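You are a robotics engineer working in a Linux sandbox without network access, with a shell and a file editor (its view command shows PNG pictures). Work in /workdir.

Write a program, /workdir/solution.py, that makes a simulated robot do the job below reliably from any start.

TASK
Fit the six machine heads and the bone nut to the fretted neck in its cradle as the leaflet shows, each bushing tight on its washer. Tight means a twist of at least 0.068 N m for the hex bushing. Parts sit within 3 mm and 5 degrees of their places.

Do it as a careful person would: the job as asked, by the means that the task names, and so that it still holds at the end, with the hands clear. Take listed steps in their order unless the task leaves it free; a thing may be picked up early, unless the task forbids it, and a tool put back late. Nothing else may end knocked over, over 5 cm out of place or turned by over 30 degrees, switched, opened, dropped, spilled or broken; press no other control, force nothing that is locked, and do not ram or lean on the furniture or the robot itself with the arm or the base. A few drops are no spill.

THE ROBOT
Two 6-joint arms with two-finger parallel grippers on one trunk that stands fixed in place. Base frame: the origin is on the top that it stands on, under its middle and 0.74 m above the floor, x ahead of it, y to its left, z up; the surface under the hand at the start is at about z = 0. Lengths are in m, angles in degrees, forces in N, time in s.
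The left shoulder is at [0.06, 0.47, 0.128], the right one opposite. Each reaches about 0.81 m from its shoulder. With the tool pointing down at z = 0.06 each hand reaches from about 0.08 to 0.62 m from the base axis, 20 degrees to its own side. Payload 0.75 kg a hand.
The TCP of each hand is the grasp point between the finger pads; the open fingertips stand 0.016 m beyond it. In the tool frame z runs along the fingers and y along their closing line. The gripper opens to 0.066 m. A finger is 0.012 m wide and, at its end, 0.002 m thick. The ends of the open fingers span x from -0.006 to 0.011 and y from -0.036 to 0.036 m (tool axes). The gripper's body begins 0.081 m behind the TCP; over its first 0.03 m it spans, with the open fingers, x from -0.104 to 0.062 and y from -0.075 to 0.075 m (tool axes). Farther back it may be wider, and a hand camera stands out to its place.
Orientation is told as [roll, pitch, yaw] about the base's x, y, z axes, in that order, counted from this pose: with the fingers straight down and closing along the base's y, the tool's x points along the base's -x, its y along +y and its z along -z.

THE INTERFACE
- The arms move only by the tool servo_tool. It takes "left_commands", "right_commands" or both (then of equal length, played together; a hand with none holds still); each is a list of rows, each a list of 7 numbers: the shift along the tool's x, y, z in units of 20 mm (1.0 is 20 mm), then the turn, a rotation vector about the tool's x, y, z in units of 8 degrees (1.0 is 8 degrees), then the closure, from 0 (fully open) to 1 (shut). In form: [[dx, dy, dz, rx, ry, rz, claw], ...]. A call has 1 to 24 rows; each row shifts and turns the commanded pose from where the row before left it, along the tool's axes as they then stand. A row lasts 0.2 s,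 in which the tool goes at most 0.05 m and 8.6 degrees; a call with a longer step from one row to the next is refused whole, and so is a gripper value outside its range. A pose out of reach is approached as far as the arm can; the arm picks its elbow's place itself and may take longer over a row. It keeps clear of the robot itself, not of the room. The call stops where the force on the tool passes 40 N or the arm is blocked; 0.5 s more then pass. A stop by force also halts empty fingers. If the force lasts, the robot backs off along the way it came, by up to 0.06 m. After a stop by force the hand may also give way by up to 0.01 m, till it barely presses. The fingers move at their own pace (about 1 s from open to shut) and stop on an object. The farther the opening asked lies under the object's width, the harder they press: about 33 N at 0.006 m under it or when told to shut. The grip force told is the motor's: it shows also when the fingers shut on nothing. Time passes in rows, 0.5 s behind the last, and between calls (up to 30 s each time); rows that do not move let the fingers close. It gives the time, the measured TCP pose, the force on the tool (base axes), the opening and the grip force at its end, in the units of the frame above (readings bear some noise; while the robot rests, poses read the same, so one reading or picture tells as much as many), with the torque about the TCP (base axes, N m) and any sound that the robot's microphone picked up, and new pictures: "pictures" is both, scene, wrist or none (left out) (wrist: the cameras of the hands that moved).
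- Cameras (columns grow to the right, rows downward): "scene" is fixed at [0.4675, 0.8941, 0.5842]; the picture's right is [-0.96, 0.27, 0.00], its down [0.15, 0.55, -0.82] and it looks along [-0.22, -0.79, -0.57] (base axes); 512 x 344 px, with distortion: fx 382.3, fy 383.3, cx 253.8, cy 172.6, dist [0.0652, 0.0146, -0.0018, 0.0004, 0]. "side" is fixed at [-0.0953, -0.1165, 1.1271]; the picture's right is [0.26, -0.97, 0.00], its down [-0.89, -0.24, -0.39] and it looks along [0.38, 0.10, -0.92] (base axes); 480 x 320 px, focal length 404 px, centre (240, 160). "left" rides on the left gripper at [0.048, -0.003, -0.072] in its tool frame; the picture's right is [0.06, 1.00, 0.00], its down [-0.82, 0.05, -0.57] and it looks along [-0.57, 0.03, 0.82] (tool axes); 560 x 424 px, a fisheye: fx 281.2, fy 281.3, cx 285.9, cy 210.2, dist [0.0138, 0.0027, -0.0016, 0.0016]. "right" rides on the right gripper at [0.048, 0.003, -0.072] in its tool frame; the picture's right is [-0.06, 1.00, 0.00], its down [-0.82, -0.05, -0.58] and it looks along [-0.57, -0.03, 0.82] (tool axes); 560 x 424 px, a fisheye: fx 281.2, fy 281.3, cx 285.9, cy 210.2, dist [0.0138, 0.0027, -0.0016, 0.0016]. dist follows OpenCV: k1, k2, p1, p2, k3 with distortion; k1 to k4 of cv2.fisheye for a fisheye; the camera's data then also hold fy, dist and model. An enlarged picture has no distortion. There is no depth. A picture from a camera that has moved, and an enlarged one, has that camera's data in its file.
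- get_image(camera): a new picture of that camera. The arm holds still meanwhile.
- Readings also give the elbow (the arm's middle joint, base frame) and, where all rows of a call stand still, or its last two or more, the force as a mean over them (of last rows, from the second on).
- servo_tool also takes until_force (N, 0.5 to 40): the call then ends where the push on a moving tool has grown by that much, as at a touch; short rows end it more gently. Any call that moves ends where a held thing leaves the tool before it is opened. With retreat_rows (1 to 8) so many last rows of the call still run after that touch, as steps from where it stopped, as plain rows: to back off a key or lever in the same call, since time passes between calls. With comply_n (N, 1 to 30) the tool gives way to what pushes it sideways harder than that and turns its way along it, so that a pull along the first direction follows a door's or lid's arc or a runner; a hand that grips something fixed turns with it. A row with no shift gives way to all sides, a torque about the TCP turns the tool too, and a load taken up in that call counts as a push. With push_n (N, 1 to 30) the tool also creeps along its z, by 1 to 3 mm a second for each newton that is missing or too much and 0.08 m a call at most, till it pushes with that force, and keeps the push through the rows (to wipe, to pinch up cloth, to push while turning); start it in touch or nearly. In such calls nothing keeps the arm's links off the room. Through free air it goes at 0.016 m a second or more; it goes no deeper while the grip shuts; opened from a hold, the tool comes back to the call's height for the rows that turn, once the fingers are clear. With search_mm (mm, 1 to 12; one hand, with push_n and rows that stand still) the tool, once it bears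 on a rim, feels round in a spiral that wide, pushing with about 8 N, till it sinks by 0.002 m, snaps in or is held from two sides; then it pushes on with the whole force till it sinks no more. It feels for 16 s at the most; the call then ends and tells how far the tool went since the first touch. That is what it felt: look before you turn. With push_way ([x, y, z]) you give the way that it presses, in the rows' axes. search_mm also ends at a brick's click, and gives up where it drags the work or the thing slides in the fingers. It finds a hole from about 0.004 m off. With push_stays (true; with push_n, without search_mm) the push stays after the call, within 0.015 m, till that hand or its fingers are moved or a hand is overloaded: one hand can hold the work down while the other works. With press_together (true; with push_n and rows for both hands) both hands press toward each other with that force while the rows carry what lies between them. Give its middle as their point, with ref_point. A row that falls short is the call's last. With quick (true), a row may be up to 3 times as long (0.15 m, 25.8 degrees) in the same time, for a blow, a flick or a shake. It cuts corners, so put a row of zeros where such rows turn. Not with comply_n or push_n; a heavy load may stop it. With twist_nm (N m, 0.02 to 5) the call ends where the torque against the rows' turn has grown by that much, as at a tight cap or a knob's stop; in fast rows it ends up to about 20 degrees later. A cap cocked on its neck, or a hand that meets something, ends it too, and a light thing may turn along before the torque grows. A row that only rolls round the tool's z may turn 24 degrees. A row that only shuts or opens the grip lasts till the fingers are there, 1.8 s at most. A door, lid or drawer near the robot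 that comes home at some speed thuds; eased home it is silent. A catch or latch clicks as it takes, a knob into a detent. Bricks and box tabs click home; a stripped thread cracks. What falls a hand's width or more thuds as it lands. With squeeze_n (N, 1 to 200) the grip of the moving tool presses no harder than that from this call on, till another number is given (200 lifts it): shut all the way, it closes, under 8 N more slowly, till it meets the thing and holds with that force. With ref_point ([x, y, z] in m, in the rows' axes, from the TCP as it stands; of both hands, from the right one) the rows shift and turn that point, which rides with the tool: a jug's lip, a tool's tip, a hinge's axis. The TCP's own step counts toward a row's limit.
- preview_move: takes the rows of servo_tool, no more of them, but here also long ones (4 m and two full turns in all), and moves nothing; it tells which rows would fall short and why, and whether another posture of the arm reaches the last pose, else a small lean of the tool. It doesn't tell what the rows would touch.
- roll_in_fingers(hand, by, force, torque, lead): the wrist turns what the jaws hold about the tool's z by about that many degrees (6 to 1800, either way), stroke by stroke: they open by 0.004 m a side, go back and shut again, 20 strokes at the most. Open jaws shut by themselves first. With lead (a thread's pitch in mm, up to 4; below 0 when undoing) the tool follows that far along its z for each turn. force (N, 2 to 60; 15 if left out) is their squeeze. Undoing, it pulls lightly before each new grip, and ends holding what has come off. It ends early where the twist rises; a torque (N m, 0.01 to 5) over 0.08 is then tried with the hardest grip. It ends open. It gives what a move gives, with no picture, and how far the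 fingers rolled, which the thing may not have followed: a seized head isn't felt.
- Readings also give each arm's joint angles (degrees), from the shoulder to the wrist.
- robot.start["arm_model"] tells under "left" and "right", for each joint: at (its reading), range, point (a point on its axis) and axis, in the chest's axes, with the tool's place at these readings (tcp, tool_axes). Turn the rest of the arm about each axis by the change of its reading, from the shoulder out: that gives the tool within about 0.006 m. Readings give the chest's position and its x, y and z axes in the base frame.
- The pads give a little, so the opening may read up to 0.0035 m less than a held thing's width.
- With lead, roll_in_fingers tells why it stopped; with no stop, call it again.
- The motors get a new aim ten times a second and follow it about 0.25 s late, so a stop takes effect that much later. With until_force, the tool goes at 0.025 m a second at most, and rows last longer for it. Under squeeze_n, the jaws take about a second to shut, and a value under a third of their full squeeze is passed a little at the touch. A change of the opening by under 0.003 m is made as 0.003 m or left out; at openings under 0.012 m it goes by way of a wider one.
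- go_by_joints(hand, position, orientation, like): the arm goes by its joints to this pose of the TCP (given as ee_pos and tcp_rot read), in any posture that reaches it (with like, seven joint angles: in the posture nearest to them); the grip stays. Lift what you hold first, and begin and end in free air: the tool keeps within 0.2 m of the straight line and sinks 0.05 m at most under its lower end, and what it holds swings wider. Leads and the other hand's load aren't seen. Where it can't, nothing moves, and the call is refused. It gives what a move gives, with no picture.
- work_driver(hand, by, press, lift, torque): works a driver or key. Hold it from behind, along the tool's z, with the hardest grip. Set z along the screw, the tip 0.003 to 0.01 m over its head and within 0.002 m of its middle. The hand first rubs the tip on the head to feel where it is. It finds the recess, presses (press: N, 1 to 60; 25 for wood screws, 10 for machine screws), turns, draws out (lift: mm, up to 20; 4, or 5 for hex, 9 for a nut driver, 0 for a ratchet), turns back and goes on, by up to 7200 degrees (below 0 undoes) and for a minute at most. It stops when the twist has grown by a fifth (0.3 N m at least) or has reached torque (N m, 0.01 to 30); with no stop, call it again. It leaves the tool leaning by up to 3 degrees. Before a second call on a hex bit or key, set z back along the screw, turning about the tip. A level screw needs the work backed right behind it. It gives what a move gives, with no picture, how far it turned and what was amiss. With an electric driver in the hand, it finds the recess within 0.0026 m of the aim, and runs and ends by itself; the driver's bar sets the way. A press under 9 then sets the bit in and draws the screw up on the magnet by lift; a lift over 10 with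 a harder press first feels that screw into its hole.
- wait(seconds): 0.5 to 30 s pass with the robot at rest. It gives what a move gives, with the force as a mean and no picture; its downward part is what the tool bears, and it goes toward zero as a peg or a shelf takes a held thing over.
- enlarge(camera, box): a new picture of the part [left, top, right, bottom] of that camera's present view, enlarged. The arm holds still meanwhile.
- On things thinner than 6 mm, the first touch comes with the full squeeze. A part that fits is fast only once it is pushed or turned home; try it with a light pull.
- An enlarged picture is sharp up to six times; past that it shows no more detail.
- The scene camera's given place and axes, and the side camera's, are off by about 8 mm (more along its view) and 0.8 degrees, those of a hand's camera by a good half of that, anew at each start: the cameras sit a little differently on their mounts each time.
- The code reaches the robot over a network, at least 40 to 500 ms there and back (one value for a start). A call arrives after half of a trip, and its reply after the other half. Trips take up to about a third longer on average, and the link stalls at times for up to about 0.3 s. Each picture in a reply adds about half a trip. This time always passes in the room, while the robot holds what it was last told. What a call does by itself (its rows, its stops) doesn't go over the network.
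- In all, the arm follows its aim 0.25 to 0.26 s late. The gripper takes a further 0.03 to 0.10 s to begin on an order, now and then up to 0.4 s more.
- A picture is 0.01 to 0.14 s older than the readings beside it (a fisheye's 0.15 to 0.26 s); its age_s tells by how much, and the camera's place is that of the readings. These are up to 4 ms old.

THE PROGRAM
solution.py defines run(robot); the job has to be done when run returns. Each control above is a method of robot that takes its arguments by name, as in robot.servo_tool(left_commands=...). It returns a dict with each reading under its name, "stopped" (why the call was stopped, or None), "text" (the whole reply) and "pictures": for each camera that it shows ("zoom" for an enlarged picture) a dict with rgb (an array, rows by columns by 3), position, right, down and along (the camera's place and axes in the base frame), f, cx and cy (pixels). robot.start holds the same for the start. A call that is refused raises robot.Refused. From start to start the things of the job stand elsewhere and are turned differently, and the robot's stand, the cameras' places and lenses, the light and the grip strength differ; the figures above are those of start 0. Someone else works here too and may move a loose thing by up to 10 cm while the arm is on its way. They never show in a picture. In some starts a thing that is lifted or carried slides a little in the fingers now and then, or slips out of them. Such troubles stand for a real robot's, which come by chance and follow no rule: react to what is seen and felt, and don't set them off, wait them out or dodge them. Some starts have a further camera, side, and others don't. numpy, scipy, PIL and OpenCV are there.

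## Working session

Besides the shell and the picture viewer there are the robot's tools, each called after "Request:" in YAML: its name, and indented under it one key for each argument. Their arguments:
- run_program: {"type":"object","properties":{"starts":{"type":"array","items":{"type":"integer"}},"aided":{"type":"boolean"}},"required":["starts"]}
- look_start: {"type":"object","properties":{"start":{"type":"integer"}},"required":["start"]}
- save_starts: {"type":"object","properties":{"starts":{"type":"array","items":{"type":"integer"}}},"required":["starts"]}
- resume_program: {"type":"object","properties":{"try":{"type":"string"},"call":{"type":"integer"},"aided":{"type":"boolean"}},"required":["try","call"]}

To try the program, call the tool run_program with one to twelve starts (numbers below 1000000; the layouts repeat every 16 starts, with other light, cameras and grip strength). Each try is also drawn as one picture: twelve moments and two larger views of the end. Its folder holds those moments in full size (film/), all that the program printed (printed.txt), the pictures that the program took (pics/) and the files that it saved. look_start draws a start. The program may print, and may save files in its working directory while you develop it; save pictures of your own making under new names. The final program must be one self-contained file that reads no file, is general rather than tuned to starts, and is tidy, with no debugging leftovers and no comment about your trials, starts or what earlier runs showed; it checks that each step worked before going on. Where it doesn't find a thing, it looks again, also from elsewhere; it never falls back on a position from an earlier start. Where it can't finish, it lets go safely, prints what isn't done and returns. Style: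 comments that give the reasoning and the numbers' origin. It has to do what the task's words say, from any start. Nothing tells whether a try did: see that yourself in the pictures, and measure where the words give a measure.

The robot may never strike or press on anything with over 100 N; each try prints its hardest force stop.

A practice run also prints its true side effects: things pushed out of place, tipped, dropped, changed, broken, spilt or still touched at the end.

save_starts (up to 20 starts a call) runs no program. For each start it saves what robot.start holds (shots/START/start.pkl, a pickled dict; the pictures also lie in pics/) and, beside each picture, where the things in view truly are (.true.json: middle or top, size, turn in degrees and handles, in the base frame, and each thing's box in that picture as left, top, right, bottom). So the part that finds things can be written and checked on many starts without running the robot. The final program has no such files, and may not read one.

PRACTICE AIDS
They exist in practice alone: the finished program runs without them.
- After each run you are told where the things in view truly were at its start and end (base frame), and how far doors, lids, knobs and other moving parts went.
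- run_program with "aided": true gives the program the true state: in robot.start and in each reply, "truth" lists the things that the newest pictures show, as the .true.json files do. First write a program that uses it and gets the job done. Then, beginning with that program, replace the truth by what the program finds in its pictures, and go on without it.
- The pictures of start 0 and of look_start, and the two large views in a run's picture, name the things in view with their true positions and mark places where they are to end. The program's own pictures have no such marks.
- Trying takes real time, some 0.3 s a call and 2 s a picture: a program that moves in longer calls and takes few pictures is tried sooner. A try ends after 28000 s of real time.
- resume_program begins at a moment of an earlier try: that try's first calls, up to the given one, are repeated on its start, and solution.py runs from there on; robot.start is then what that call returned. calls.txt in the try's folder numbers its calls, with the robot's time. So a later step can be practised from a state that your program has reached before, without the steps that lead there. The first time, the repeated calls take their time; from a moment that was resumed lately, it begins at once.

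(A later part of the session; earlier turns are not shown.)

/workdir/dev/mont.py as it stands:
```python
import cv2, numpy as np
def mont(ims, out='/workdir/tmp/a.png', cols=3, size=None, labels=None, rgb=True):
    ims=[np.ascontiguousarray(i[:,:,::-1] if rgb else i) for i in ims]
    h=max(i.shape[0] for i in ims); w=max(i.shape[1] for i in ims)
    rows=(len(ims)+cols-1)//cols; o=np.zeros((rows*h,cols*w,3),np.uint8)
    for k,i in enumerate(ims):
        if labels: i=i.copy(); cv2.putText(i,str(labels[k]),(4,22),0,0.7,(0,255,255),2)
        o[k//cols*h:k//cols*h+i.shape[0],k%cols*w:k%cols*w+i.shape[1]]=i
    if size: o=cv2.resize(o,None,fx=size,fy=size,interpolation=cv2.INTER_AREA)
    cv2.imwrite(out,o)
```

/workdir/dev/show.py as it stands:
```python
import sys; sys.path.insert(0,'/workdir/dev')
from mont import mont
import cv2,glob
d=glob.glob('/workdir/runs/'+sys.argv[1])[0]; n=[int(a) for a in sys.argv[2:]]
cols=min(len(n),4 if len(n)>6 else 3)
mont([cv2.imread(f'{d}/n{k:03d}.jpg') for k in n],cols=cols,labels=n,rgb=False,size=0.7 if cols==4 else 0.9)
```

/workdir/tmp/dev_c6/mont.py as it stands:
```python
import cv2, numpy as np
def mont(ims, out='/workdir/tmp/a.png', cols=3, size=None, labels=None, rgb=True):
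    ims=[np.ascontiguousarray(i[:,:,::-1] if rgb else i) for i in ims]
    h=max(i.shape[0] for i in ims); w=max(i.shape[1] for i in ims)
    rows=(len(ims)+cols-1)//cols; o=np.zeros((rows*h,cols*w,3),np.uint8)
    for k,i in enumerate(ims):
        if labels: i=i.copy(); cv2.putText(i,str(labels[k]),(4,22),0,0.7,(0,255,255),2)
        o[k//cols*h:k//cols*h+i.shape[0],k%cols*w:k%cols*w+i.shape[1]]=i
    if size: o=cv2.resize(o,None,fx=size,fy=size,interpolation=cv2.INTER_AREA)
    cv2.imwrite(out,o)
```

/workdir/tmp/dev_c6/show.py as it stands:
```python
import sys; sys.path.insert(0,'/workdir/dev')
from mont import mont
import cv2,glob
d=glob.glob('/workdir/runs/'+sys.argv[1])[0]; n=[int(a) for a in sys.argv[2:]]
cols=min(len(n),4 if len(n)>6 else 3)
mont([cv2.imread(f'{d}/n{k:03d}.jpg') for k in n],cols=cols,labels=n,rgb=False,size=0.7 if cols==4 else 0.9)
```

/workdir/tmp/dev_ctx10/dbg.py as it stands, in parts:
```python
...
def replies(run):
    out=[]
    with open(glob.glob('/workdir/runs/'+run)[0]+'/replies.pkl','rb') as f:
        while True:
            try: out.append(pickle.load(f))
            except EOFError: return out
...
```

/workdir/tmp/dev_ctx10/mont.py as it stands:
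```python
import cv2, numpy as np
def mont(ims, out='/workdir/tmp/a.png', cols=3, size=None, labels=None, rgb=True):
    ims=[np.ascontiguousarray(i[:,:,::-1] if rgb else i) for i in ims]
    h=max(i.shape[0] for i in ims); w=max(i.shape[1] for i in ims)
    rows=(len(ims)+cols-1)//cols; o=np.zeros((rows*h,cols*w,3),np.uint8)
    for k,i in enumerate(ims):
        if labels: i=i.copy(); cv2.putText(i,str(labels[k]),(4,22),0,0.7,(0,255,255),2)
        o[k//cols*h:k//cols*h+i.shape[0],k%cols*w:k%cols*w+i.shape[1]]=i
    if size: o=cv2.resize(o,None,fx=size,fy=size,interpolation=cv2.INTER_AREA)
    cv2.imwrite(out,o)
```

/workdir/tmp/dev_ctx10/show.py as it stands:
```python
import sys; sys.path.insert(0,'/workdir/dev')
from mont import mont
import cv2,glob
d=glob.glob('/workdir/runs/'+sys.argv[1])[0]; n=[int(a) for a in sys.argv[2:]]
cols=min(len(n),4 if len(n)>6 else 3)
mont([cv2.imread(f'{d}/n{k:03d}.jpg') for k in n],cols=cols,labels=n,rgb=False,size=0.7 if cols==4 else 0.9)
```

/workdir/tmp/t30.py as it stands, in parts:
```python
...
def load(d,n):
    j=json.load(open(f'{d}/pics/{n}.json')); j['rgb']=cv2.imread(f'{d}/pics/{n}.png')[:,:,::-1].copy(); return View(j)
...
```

View /workdir/runs/037_start130/film.png

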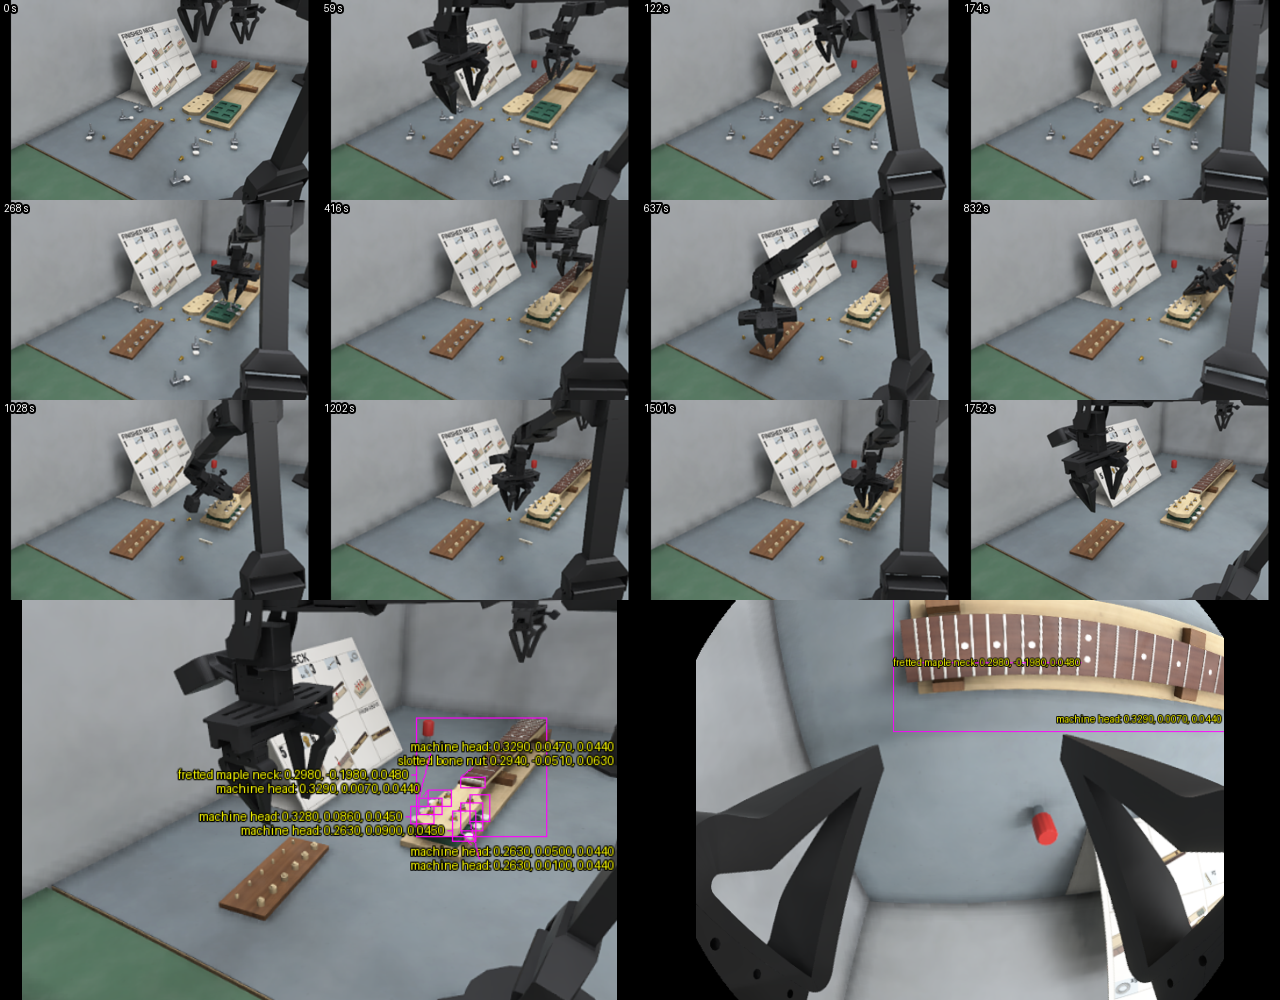

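```bash
cd /workdir; python3 dev/show.py 037_start97 199 200 201 202 209 210; cp tmp/a.png tmp/b.png; python3 dev/show.py 037_start130 186 187 188 189 197 198 199 200 202
```

```text
(no output)
```

View /workdir/tmp/b.png

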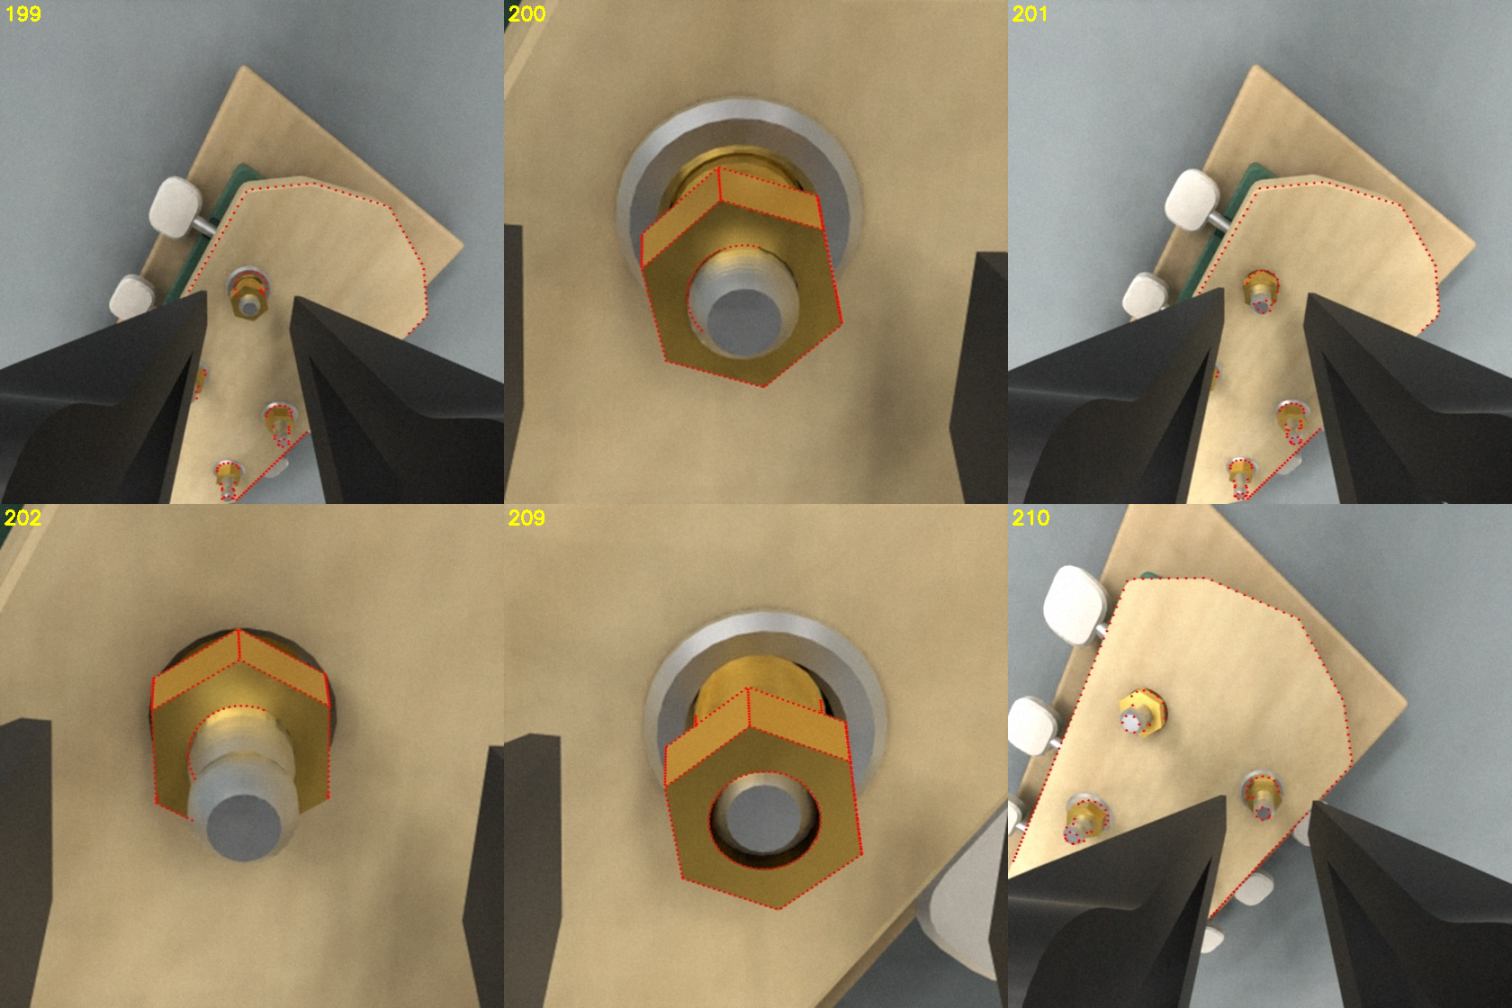

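View /workdir/tmp/a.png

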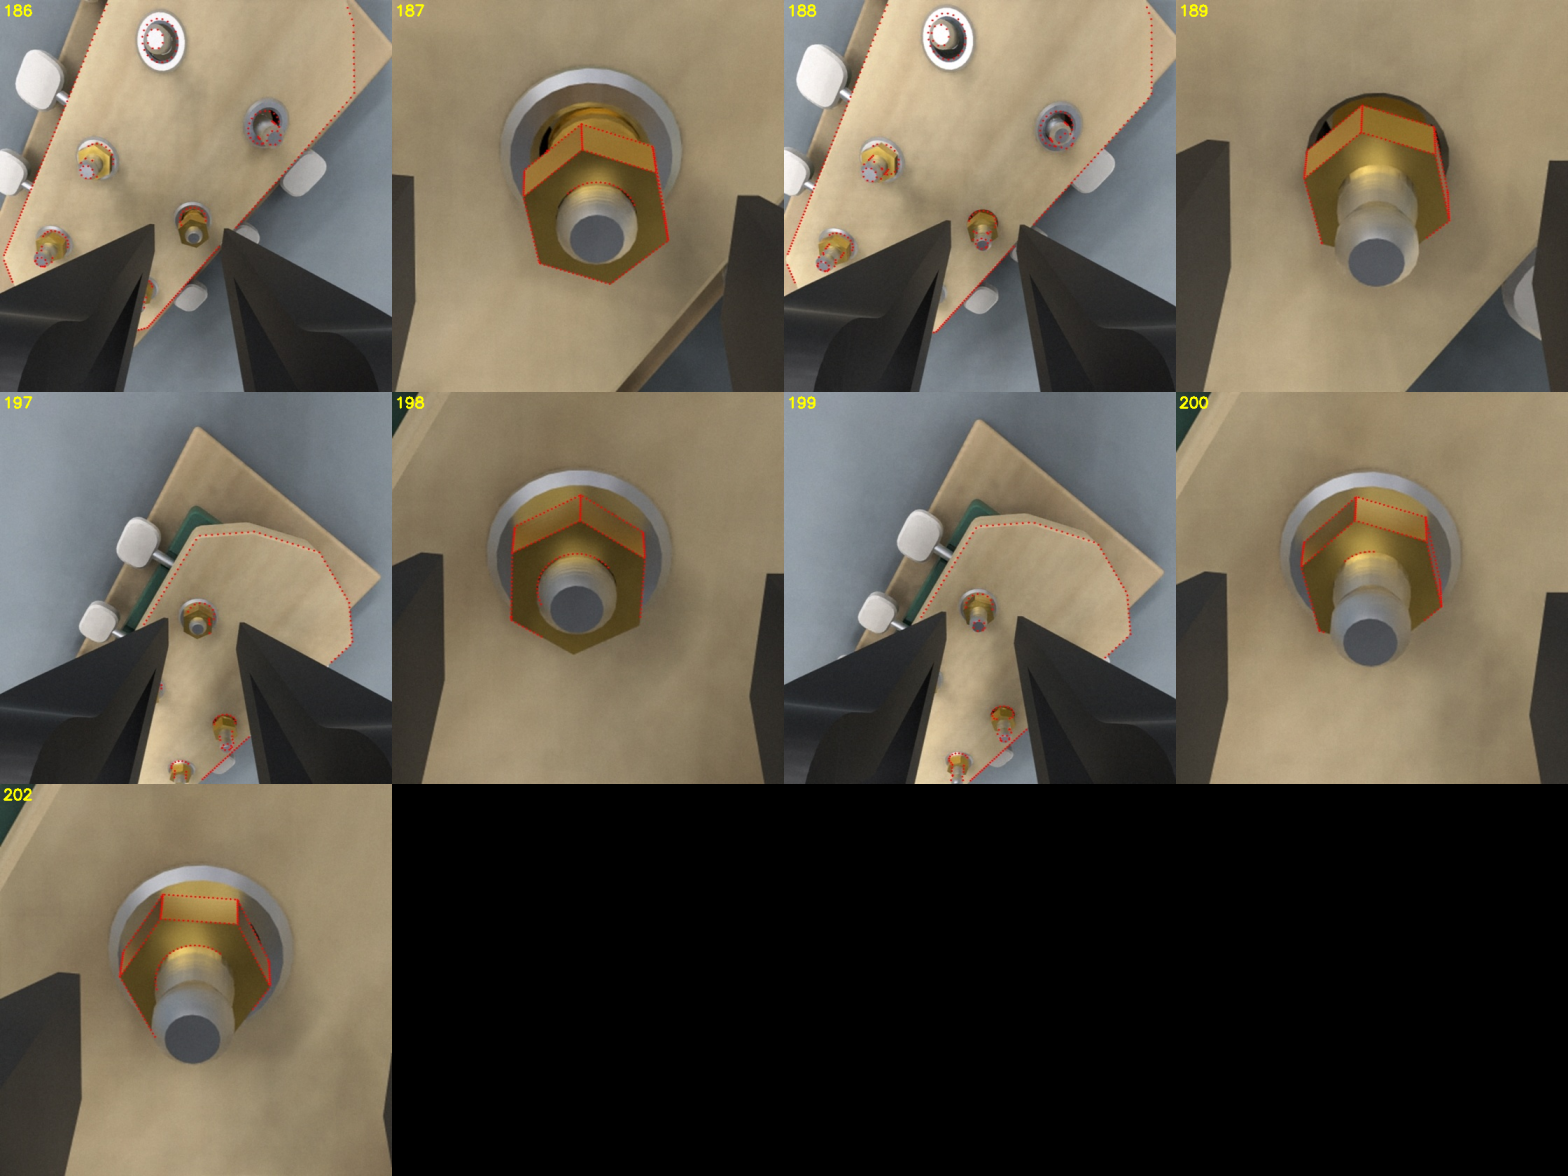

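```bash
cd /workdir; cat > tmp/t41.py <<'EOF'
import sys,pickle,glob,re,numpy as np
np.set_printoptions(precision=1,suppress=True,linewidth=200)
d=glob.glob('runs/'+sys.argv[1])[0]; a,b=map(int,sys.argv[2:4])
R=[]
with open(d+'/replies.pkl','rb') as f:
    while True:
        try: R.append(pickle.load(f))
        except EOFError: break
for r in R:
    if a<=r[0]<=b and 'left_ee_pos' in r[3]:
        k=r[2]; rows=k.get('left_commands',[]); x=r[3]
        print(r[0],'t%.1f'%x['t'],len(rows),'roll %6.1f'%(8*sum(q[5] for q in rows)),'claw %.2f'%rows[-1][6],1000*np.array(x['left_ee_pos']),'F',np.array(x['left_ft_force']),'Tz %.2f'%x['left_ft_torque'][2],'w %.1f g %.0f'%(1000*x['left_grip_width'],x['left_gripper_force']),'q',np.array(x['left_joint angles'])[[1,3,6]],(x['stopped'] or '')[:30])
EOF
python3 tmp/t41.py 037_start97 1008 1030; echo; python3 tmp/t41.py 037_start130 862 920 | grep -v "roll    3.0"; sed -n 1,64p dev/dbg.py
```

```text
1008 t1452.0 13 roll  299.7 claw 1.00 [272.   81.3  66.5] F [ 1.5 -2.3  1.2] Tz 0.05 w 9.2 g 33 q [  20.9   93.  -167.3] 
1009 t1453.1 1 roll    0.0 claw 0.67 [272.   81.4  66.5] F [ 0.3 -0.3 -0.3] Tz 0.02 w 22.1 g 0 q [  20.8   93.  -167.8] 
1010 t1456.3 13 roll -300.5 claw 0.67 [273.   82.2  66.3] F [-0.5  1.8  0. ] Tz 0.07 w 22.1 g 0 q [ 20.8  93.  132.6] 
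1011 t1457.4 1 roll    0.0 claw 1.00 [273.   82.2  66.3] F [-0.8  2.5 -0.4] Tz -0.02 w 9.2 g 33 q [ 20.8  93.  132.7] 
1012 t1462.6 13 roll  300.6 claw 1.00 [271.7  81.9  66. ] F [ 0.1 -0.8 -0.4] Tz 0.03 w 9.2 g 34 q [  20.9   93.  -167.4] 
1013 t1463.7 1 roll    0.0 claw 0.67 [272.4  81.9  65.9] F [-0.6  1.2 -0.1] Tz -0.03 w 22.1 g 0 q [  20.9   93.  -168.1] 
1014 t1466.9 13 roll -300.7 claw 0.67 [272.9  81.8  66.1] F [ 0.5 -1.8 -0.6] Tz 0.07 w 22.1 g 0 q [ 20.9  92.9 132.4] 
1015 t1468.0 1 roll    0.0 claw 1.00 [272.9  81.9  66.1] F [ 0.8 -1.   0.2] Tz 0.05 w 9.2 g 33 q [ 20.9  92.9 132.5] 
1016 t1473.2 13 roll  300.6 claw 1.00 [271.5  81.5  65.9] F [-0.4 -0.5  0.1] Tz 0.05 w 9.2 g 32 q [  20.9   92.9 -167.2] 
1017 t1474.2 1 roll    0.0 claw 0.67 [272.7  82.2  66. ] F [ 0.8 -2.2 -0.5] Tz 0.01 w 22.1 g 0 q [  20.9   92.9 -167.6] 
1018 t1477.5 13 roll -300.6 claw 0.67 [272.3  82.   65.8] F [-0.5  1.6 -0.7] Tz 0.04 w 22.1 g 0 q [ 20.9  93.  132.4] 
1019 t1478.5 1 roll    0.0 claw 1.00 [272.7  81.9  66.1] F [-1.9  3.3 -0.4] Tz 0.01 w 9.2 g 33 q [ 20.9  92.9 132.5] 
1020 t1483.0 13 roll  300.5 claw 1.00 [272.3  81.2  65.6] F [-1.   2.3  0.4] Tz -0.01 w 9.2 g 33 q [  21.    93.  -167.4] 
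1021 t1484.0 1 roll    0.0 claw 0.67 [272.8  81.7  65.6] F [-1.4  1.4 -1. ] Tz -0.01 w 22.1 g 0 q [  21.    93.  -167.7] 
1022 t1487.3 13 roll -300.2 claw 0.67 [273.   82.   65.8] F [-1.3  2.2 -1.6] Tz 0.01 w 22.1 g 0 q [ 20.9  92.9 131.8] 
1023 t1488.3 1 roll    0.0 claw 1.00 [272.8  82.3  65.8] F [-1.3  2.2  0.7] Tz -0.03 w 9.2 g 33 q [ 20.9  92.9 132.3] 
1024 t1490.3 13 roll  300.3 claw 1.00 [273.   81.   65.9] F [-1.   0.8  0.1] Tz 0.03 w 9.9 g 33 q [21.  92.9 59.4] stopped in row 5 (left hand): 
1025 t1491.2 1 roll    3.0 claw 1.00 [273.1  81.   65.9] F [-0.4  0.5 -0.6] Tz 0.25 w 9.2 g 33 q [21.  92.9 58.2] 
1026 t1492.0 1 roll    3.0 claw 1.00 [273.2  80.9  65.9] F [-0.6 -1.2  1. ] Tz 0.30 w 9.4 g 33 q [21.  92.9 55.4] 
1027 t1492.9 1 roll    3.0 claw 1.00 [273.3  80.9  65.9] F [-0.2 -2.1  0.3] Tz 0.22 w 9.9 g 32 q [21.  92.9 52. ] 
1028 t1493.9 1 roll    0.0 claw 0.67 [273.3  80.9  65.9] F [ 0.6 -0.5 -0.2] Tz 0.05 w 21.6 g 0 q [21.  92.9 50.4] 
1029 t1495.4 4 roll   -0.1 claw 0.67 [272.7  81.3  78.6] F [ 0.7 -0.3 -5. ] Tz -0.05 w 21.6 g 0 q [20.1 91.7 50.7] 
1030 t1498.1 10 roll   48.9 claw 0.67 [273.4  80.5  84.1] F [-1.   0.5  1.3] Tz 0.02 w 21.6 g 0 q [19.6 91.3  1.8] 

862 t1241.2 13 roll  300.6 claw 1.00 [319.4  51.6  65.9] F [-1.9  2.5 -0.4] Tz 0.01 w 9.0 g 32 q [  32.8   73.2 -167.6] 
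863 t1242.3 1 roll    0.0 claw 0.67 [319.8  52.   65.8] F [ 0.9 -1.2  1.2] Tz 0.07 w 22.1 g 0 q [  32.8   73.2 -167.7] 
864 t1245.5 13 roll -300.1 claw 0.67 [320.4  52.9  65.1] F [ 1.1 -1.9  1. ] Tz -0.02 w 22.1 g 0 q [ 32.8  73.4 131.7] 
865 t1246.4 1 roll   -0.0 claw 0.67 [320.4  53.2  67.4] F [ 4.5 -6.2 -1.4] Tz 0.00 w 22.1 g 0 q [ 32.5  73.4 132. ] 
866 t1247.2 1 roll    0.0 claw 0.67 [320.4  53.2  67.9] F [-1.5  1.4  1.2] Tz 0.03 w 22.1 g 0 q [ 32.4  73.4 132.1] 
867 t1248.2 1 roll    0.0 claw 0.67 [320.4  52.9  66.5] F [-4.1  4.8 -0.4] Tz 0.00 w 22.1 g 0 q [ 32.6  73.4 132.1] 
868 t1249.2 1 roll    0.0 claw 1.00 [320.5  53.3  64.8] F [-0.6  2.3  0.7] Tz 0.01 w 9.0 g 33 q [ 32.8  73.4 132.1] 
869 t1254.8 13 roll  300.1 claw 1.00 [318.9  52.2  64.8] F [-1.5 -0.6  3.7] Tz 0.06 w 9.0 g 33 q [  32.9   73.2 -167.5] 
870 t1255.9 1 roll    0.0 claw 0.67 [322.   53.9  64.8] F [-1.3  2.7  0.5] Tz -0.01 w 22.1 g 0 q [  32.9   73.2 -168.1] 
871 t1259.1 13 roll -300.2 claw 0.67 [322.   53.7  63.9] F [-1.8  2.   0.2] Tz 0.01 w 22.1 g 0 q [ 32.9  73.3 131.7] 
872 t1260.4 3 roll    0.1 claw 0.67 [319.2  52.3  64.1] F [ 1.6 -4.4 -3. ] Tz 0.01 w 22.1 g 0 q [ 32.9  73.3 132.1] 
873 t1261.6 3 roll   -0.1 claw 0.67 [319.7  52.5  64.7] F [ 2.6 -4.3 -3.2] Tz 0.00 w 22.1 g 0 q [ 32.9  73.3 132.2] 
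874 t1262.7 1 roll    0.0 claw 1.00 [320.   52.6  65.2] F [ 3.6 -4.5 -0.1] Tz 0.02 w 9.0 g 33 q [ 32.8  73.3 132.2] 
875 t1263.7 1 roll    0.0 claw 1.00 [320.1  52.3  64.8] F [ 1.5 -1.9  2.2] Tz 0.01 w 9.0 g 34 q [ 32.8  73.3 132.2] 
876 t1268.9 13 roll  300.3 claw 1.00 [319.1  51.8  64.9] F [-2.7  3.4  0.4] Tz 0.04 w 9.0 g 33 q [  32.8   73.3 -167.5] 
877 t1270.0 1 roll    0.0 claw 0.67 [319.5  52.3  65. ] F [-2.1  3.6 -1.6] Tz 0.04 w 22.1 g 0 q [  32.8   73.3 -167.9] 
878 t1273.2 13 roll -300.3 claw 0.67 [320.8  53.1  65. ] F [ 1.1 -2.2  0.9] Tz 0.03 w 22.1 g 0 q [ 32.8  73.3 131.8] 
879 t1274.4 1 roll    0.0 claw 1.00 [320.8  53.   65. ] F [-1.9  3.   0. ] Tz 0.03 w 9.0 g 34 q [ 32.9  73.3 132.2] 
880 t1280.5 13 roll  300.2 claw 1.00 [318.7  52.4  65. ] F [ 1.  -2.7  2.9] Tz 0.05 w 9.0 g 33 q [  32.9   73.2 -167.7] 
881 t1281.5 1 roll    0.0 claw 0.67 [319.4  52.6  64.7] F [ 0.5 -0.4  2.1] Tz 0.05 w 22.1 g 0 q [  32.9   73.2 -167.9] 
882 t1284.8 13 roll -300.2 claw 0.67 [320.5  52.9  64.2] F [ 0.2 -0.7  0.8] Tz 0.01 w 22.1 g 0 q [ 32.9  73.3 131.7] 
883 t1285.6 1 roll   -0.0 claw 0.67 [320.4  53.8  64.6] F [ 1.3 -2.7 -3.4] Tz -0.04 w 22.1 g 0 q [ 32.9  73.2 131.9] 
884 t1286.9 3 roll    0.0 claw 0.67 [321.3  52.1  65.7] F [ 0.  -0.1  0.6] Tz -0.02 w 22.1 g 0 q [ 32.9  73.  131.9] 
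885 t1287.7 1 roll    0.0 claw 0.67 [321.7  51.4  65.8] F [ 2.6 -4.3  2.1] Tz 0.01 w 22.1 g 0 q [ 32.9  73.  131.9] 
886 t1289.0 3 roll   -0.0 claw 0.67 [321.2  52.3  65.7] F [ 3.9 -6.1 -2.7] Tz 0.02 w 22.1 g 0 q [ 32.9  73.1 131.9] 
887 t1289.8 1 roll    0.0 claw 0.67 [320.7  53.1  64.5] F [ 3.1 -4.5  1.9] Tz 0.06 w 22.1 g 0 q [ 32.8  73.4 131.9] 
888 t1291.0 1 roll    0.0 claw 1.00 [321.1  53.4  64.9] F [ 0.9 -1.4  1.8] Tz 0.00 w 9.0 g 33 q [ 32.8  73.4 131.9] 
889 t1293.1 13 roll  299.9 claw 1.00 [322.4  51.1  64.8] F [ 2.8 -4.8  0.5] Tz -0.01 w 9.0 g 33 q [32.8 73.3 50.3] stopped in row 5 (left hand): 
904 t1306.0 1 roll    0.0 claw 0.67 [321.4  50.7  65. ] F [-0.1  0.9 -1. ] Tz -0.02 w 22.1 g 0 q [32.9 73.2  8.7] 
905 t1307.8 6 roll -120.1 claw 0.67 [321.7  50.7  64.6] F [-0.9  1.1 -0.7] Tz -0.01 w 22.1 g 0 q [ 32.9  73.3 128. ] 
906 t1309.1 3 roll   -0.0 claw 0.67 [320.6  52.6  63.4] F [ 1.8 -3.3 -2.6] Tz -0.02 w 22.1 g 0 q [ 32.7  73.7 128.4] 
907 t1309.9 1 roll   -0.0 claw 0.67 [320.8  52.2  64.5] F [ 6.6 -9.9 -1.1] Tz 0.02 w 22.1 g 0 q [ 32.6  73.8 128.5] 
908 t1311.1 1 roll    0.0 claw 1.00 [321.3  52.3  68.6] F [ 2.2 -0.8 -2.5] Tz -0.05 w 9.0 g 33 q [ 32.1  73.8 128.4] 
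909 t1312.0 1 roll    0.0 claw 1.00 [321.2  52.3  68.4] F [ 1.4 -1.3  5.7] Tz 0.00 w 9.0 g 33 q [ 32.2  73.8 128.4] 
910 t1316.5 13 roll  296.5 claw 1.00 [319.2  49.8  68.2] F [ 2.4 -3.8  1. ] Tz -0.07 w 9.0 g 33 q [ 32.3  73.5 -89.8] stopped in row 11 (left hand):
918 t1323.7 1 roll    0.0 claw 0.67 [319.1  49.3  68.5] F [-3.5  3.1 -0.9] Tz 0.02 w 22.1 g 0 q [  32.3   73.5 -110.1] 
919 t1325.1 4 roll   -0.7 claw 0.67 [318.5  50.7  79.8] F [ 0.9 -0.6 -4.2] Tz 0.01 w 22.1 g 0 q [  31.5   72.6 -109.7] 
920 t1329.2 17 roll -108.1 claw 0.67 [320.9  50.9  82.8] F [ 0.9 -0.8  3.5] Tz -0.01 w 22.1 g 0 q [31.6 71.9 -1.9] 
import sys, pickle, glob, time
sys.path.insert(0,'/workdir/dev')
from mont import mont
import numpy as np
np.set_printoptions(precision=2, suppress=True, linewidth=170)
for _f in sorted(glob.glob('/workdir/dev/[a-y]_*.py')): exec(compile(open(_f).read(), _f, 'exec'))
def draw(view, items, screens=(), zoom=1, im=None):
    im = cv2.resize(view.rgb, None, fx=zoom, fy=zoom, interpolation=cv2.INTER_CUBIC) if im is None else im
    for k,(shape, frame) in enumerate(items):
        t = Trace(view, shape, frame, screens, 5.0/zoom)
        for p in t.pixels: cv2.circle(im, tuple(np.round(((p+0.5)*zoom-0.5)*16).astype(int)), 10, [(255,0,0),(0,80,255),(255,0,255)][k%3], -1, cv2.LINE_AA, 4)
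    return im
def rectify(view, frame, x0, x1, y0, y1, z, res=8, grid=10):
    xs=np.arange(x0,x1,1/res); ys=np.arange(y1,y0,-1/res)
    P=np.stack([*np.meshgrid(xs,ys),np.full((len(ys),len(xs)),float(z))],-1)
    px=view.project(apply(frame,P)).astype(np.float32)
    im=cv2.remap(view.rgb,px[...,0],px[...,1],cv2.INTER_CUBIC)
    if grid:
        for x in np.arange(np.ceil(x0/grid)*grid,x1,grid):
            for y in np.arange(np.ceil(y0/grid)*grid,y1,grid): cv2.circle(im,(int(round((x-x0)*res)),int(round((y1-y)*res))),1,(255,0,0),-1)
            cv2.putText(im,'%g'%x,(int((x-x0)*res)-8,12),0,0.4,(255,255,0))
        for y in np.arange(np.ceil(y0/grid)*grid,y1,grid): cv2.putText(im,'%g'%y,(0,int((y1-y)*res)+4),0,0.4,(255,255,0))
    return im
def measure(views, frames, make, g, free, screens=None, rounds=(6,4,3,3), verbose=True):
    """joint fit of geometry g (dict) and one pose per view"""
    from scipy.optimize import least_squares
    g=dict(g); frames=list(frames); screens=screens or [[]]*len(views)
    for w in rounds:
        sh=make(g); rows=[]; rhs=[]; nv=len(views)
        for k,(v,f) in enumerate(zip(views,frames)):
            t=Trace(v,sh,f,screens[k],4.0); t.search(max(6,1.5*w)); m,wt=t.misses(f,0.37*w)
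            wt=np.sqrt(wt)
            eye=apply(inverse(f),v.frame[:3,3])
            def pairs(s): return np.vstack(s.lines+[np.stack([so.low,so.high],1) for so in s.solids])
            pa=pairs(sh); d=pa[:,1]-pa[:,0]; u=np.clip(np.einsum('nmk,mk->nm',t.points[:,None]-pa[None,:,0],d)/((d*d).sum(1)+1e-12),0,1)
            idx=np.argmin(np.linalg.norm(pa[None,:,0]+u[...,None]*d[None]-t.points[:,None],axis=2),1); u=u[np.arange(len(idx)),idx][:,None]
            R=t.rates(f,f[:3,3]); J=np.zeros((len(m),len(free)+6*nv)); J[:,len(free)+6*k:len(free)+6*k+6]=R
            for j,n in enumerate(free):
                pb=pairs(make({**g,n:g[n]+0.01}))-pa
                J[:,j]=np.sum(((pb[idx,0]*(1-u)+pb[idx,1]*u)@f[:3,:3].T)*R[:,:3],1)/0.01
            rows.append(J*wt[:,None]); rhs.append(m*wt)
        J=np.vstack(rows); r=np.concatenate(rhs); H=J.T@J+np.diag([1.]*len(free)+[0.01,0.01,0.01,10,10,10]*nv)
        s=-np.linalg.solve(H,J.T@r); sd=np.sqrt(np.diag(np.linalg.inv(H)))
        for j,n in enumerate(free): g[n]+=s[j]
        for k in range(nv):
            d=s[len(free)+6*k:][:6]; frames[k]=pose(frames[k][:3,3]+d[:3],turn(d[3:])@frames[k][:3,:3])
    if verbose: print(' '.join('%s=%.2f(%.2f)'%(n,g[n],sd[j]) for j,n in enumerate(free)),'rms %.2f'%np.sqrt((r**2).mean()))
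    return g,frames
def unpack(d):
    v=View.__new__(View); v.__dict__.update(d); v.blurred={}; v.sloped={}; return v
def loadviews(run):
    V={}
    with open(glob.glob('/workdir/runs/'+run)[0]+'/views.pkl','rb') as f:
        while True:
            try: n,d,fr,sc=pickle.load(f)
            except EOFError: return V
            d['rgb']=cv2.imdecode(d['rgb'],1); V[n]=(unpack(d),fr,[Solid(*s) for s in sc])
def replies(run):
    out=[]
    with open(glob.glob('/workdir/runs/'+run)[0]+'/replies.pkl','rb') as f:
        while True:
            try: out.append(pickle.load(f))
            except EOFError: return out
def offline(run,name,call=None,rrun=None):
```

```bash
cd /workdir && wc -l dev/[a-z]_*.py
```

```text
    81 dev/a_base.py
   343 dev/b_vision.py
   232 dev/c_arm.py
   147 dev/d_parts.py
    49 dev/e_calib.py
   208 dev/f_find.py
   141 dev/g_bench.py
   102 dev/h_plan.py
   290 dev/i_hands.py
   378 dev/j_job.py
   102 dev/y_note.py
    18 dev/z_run.py
  2091 total
```

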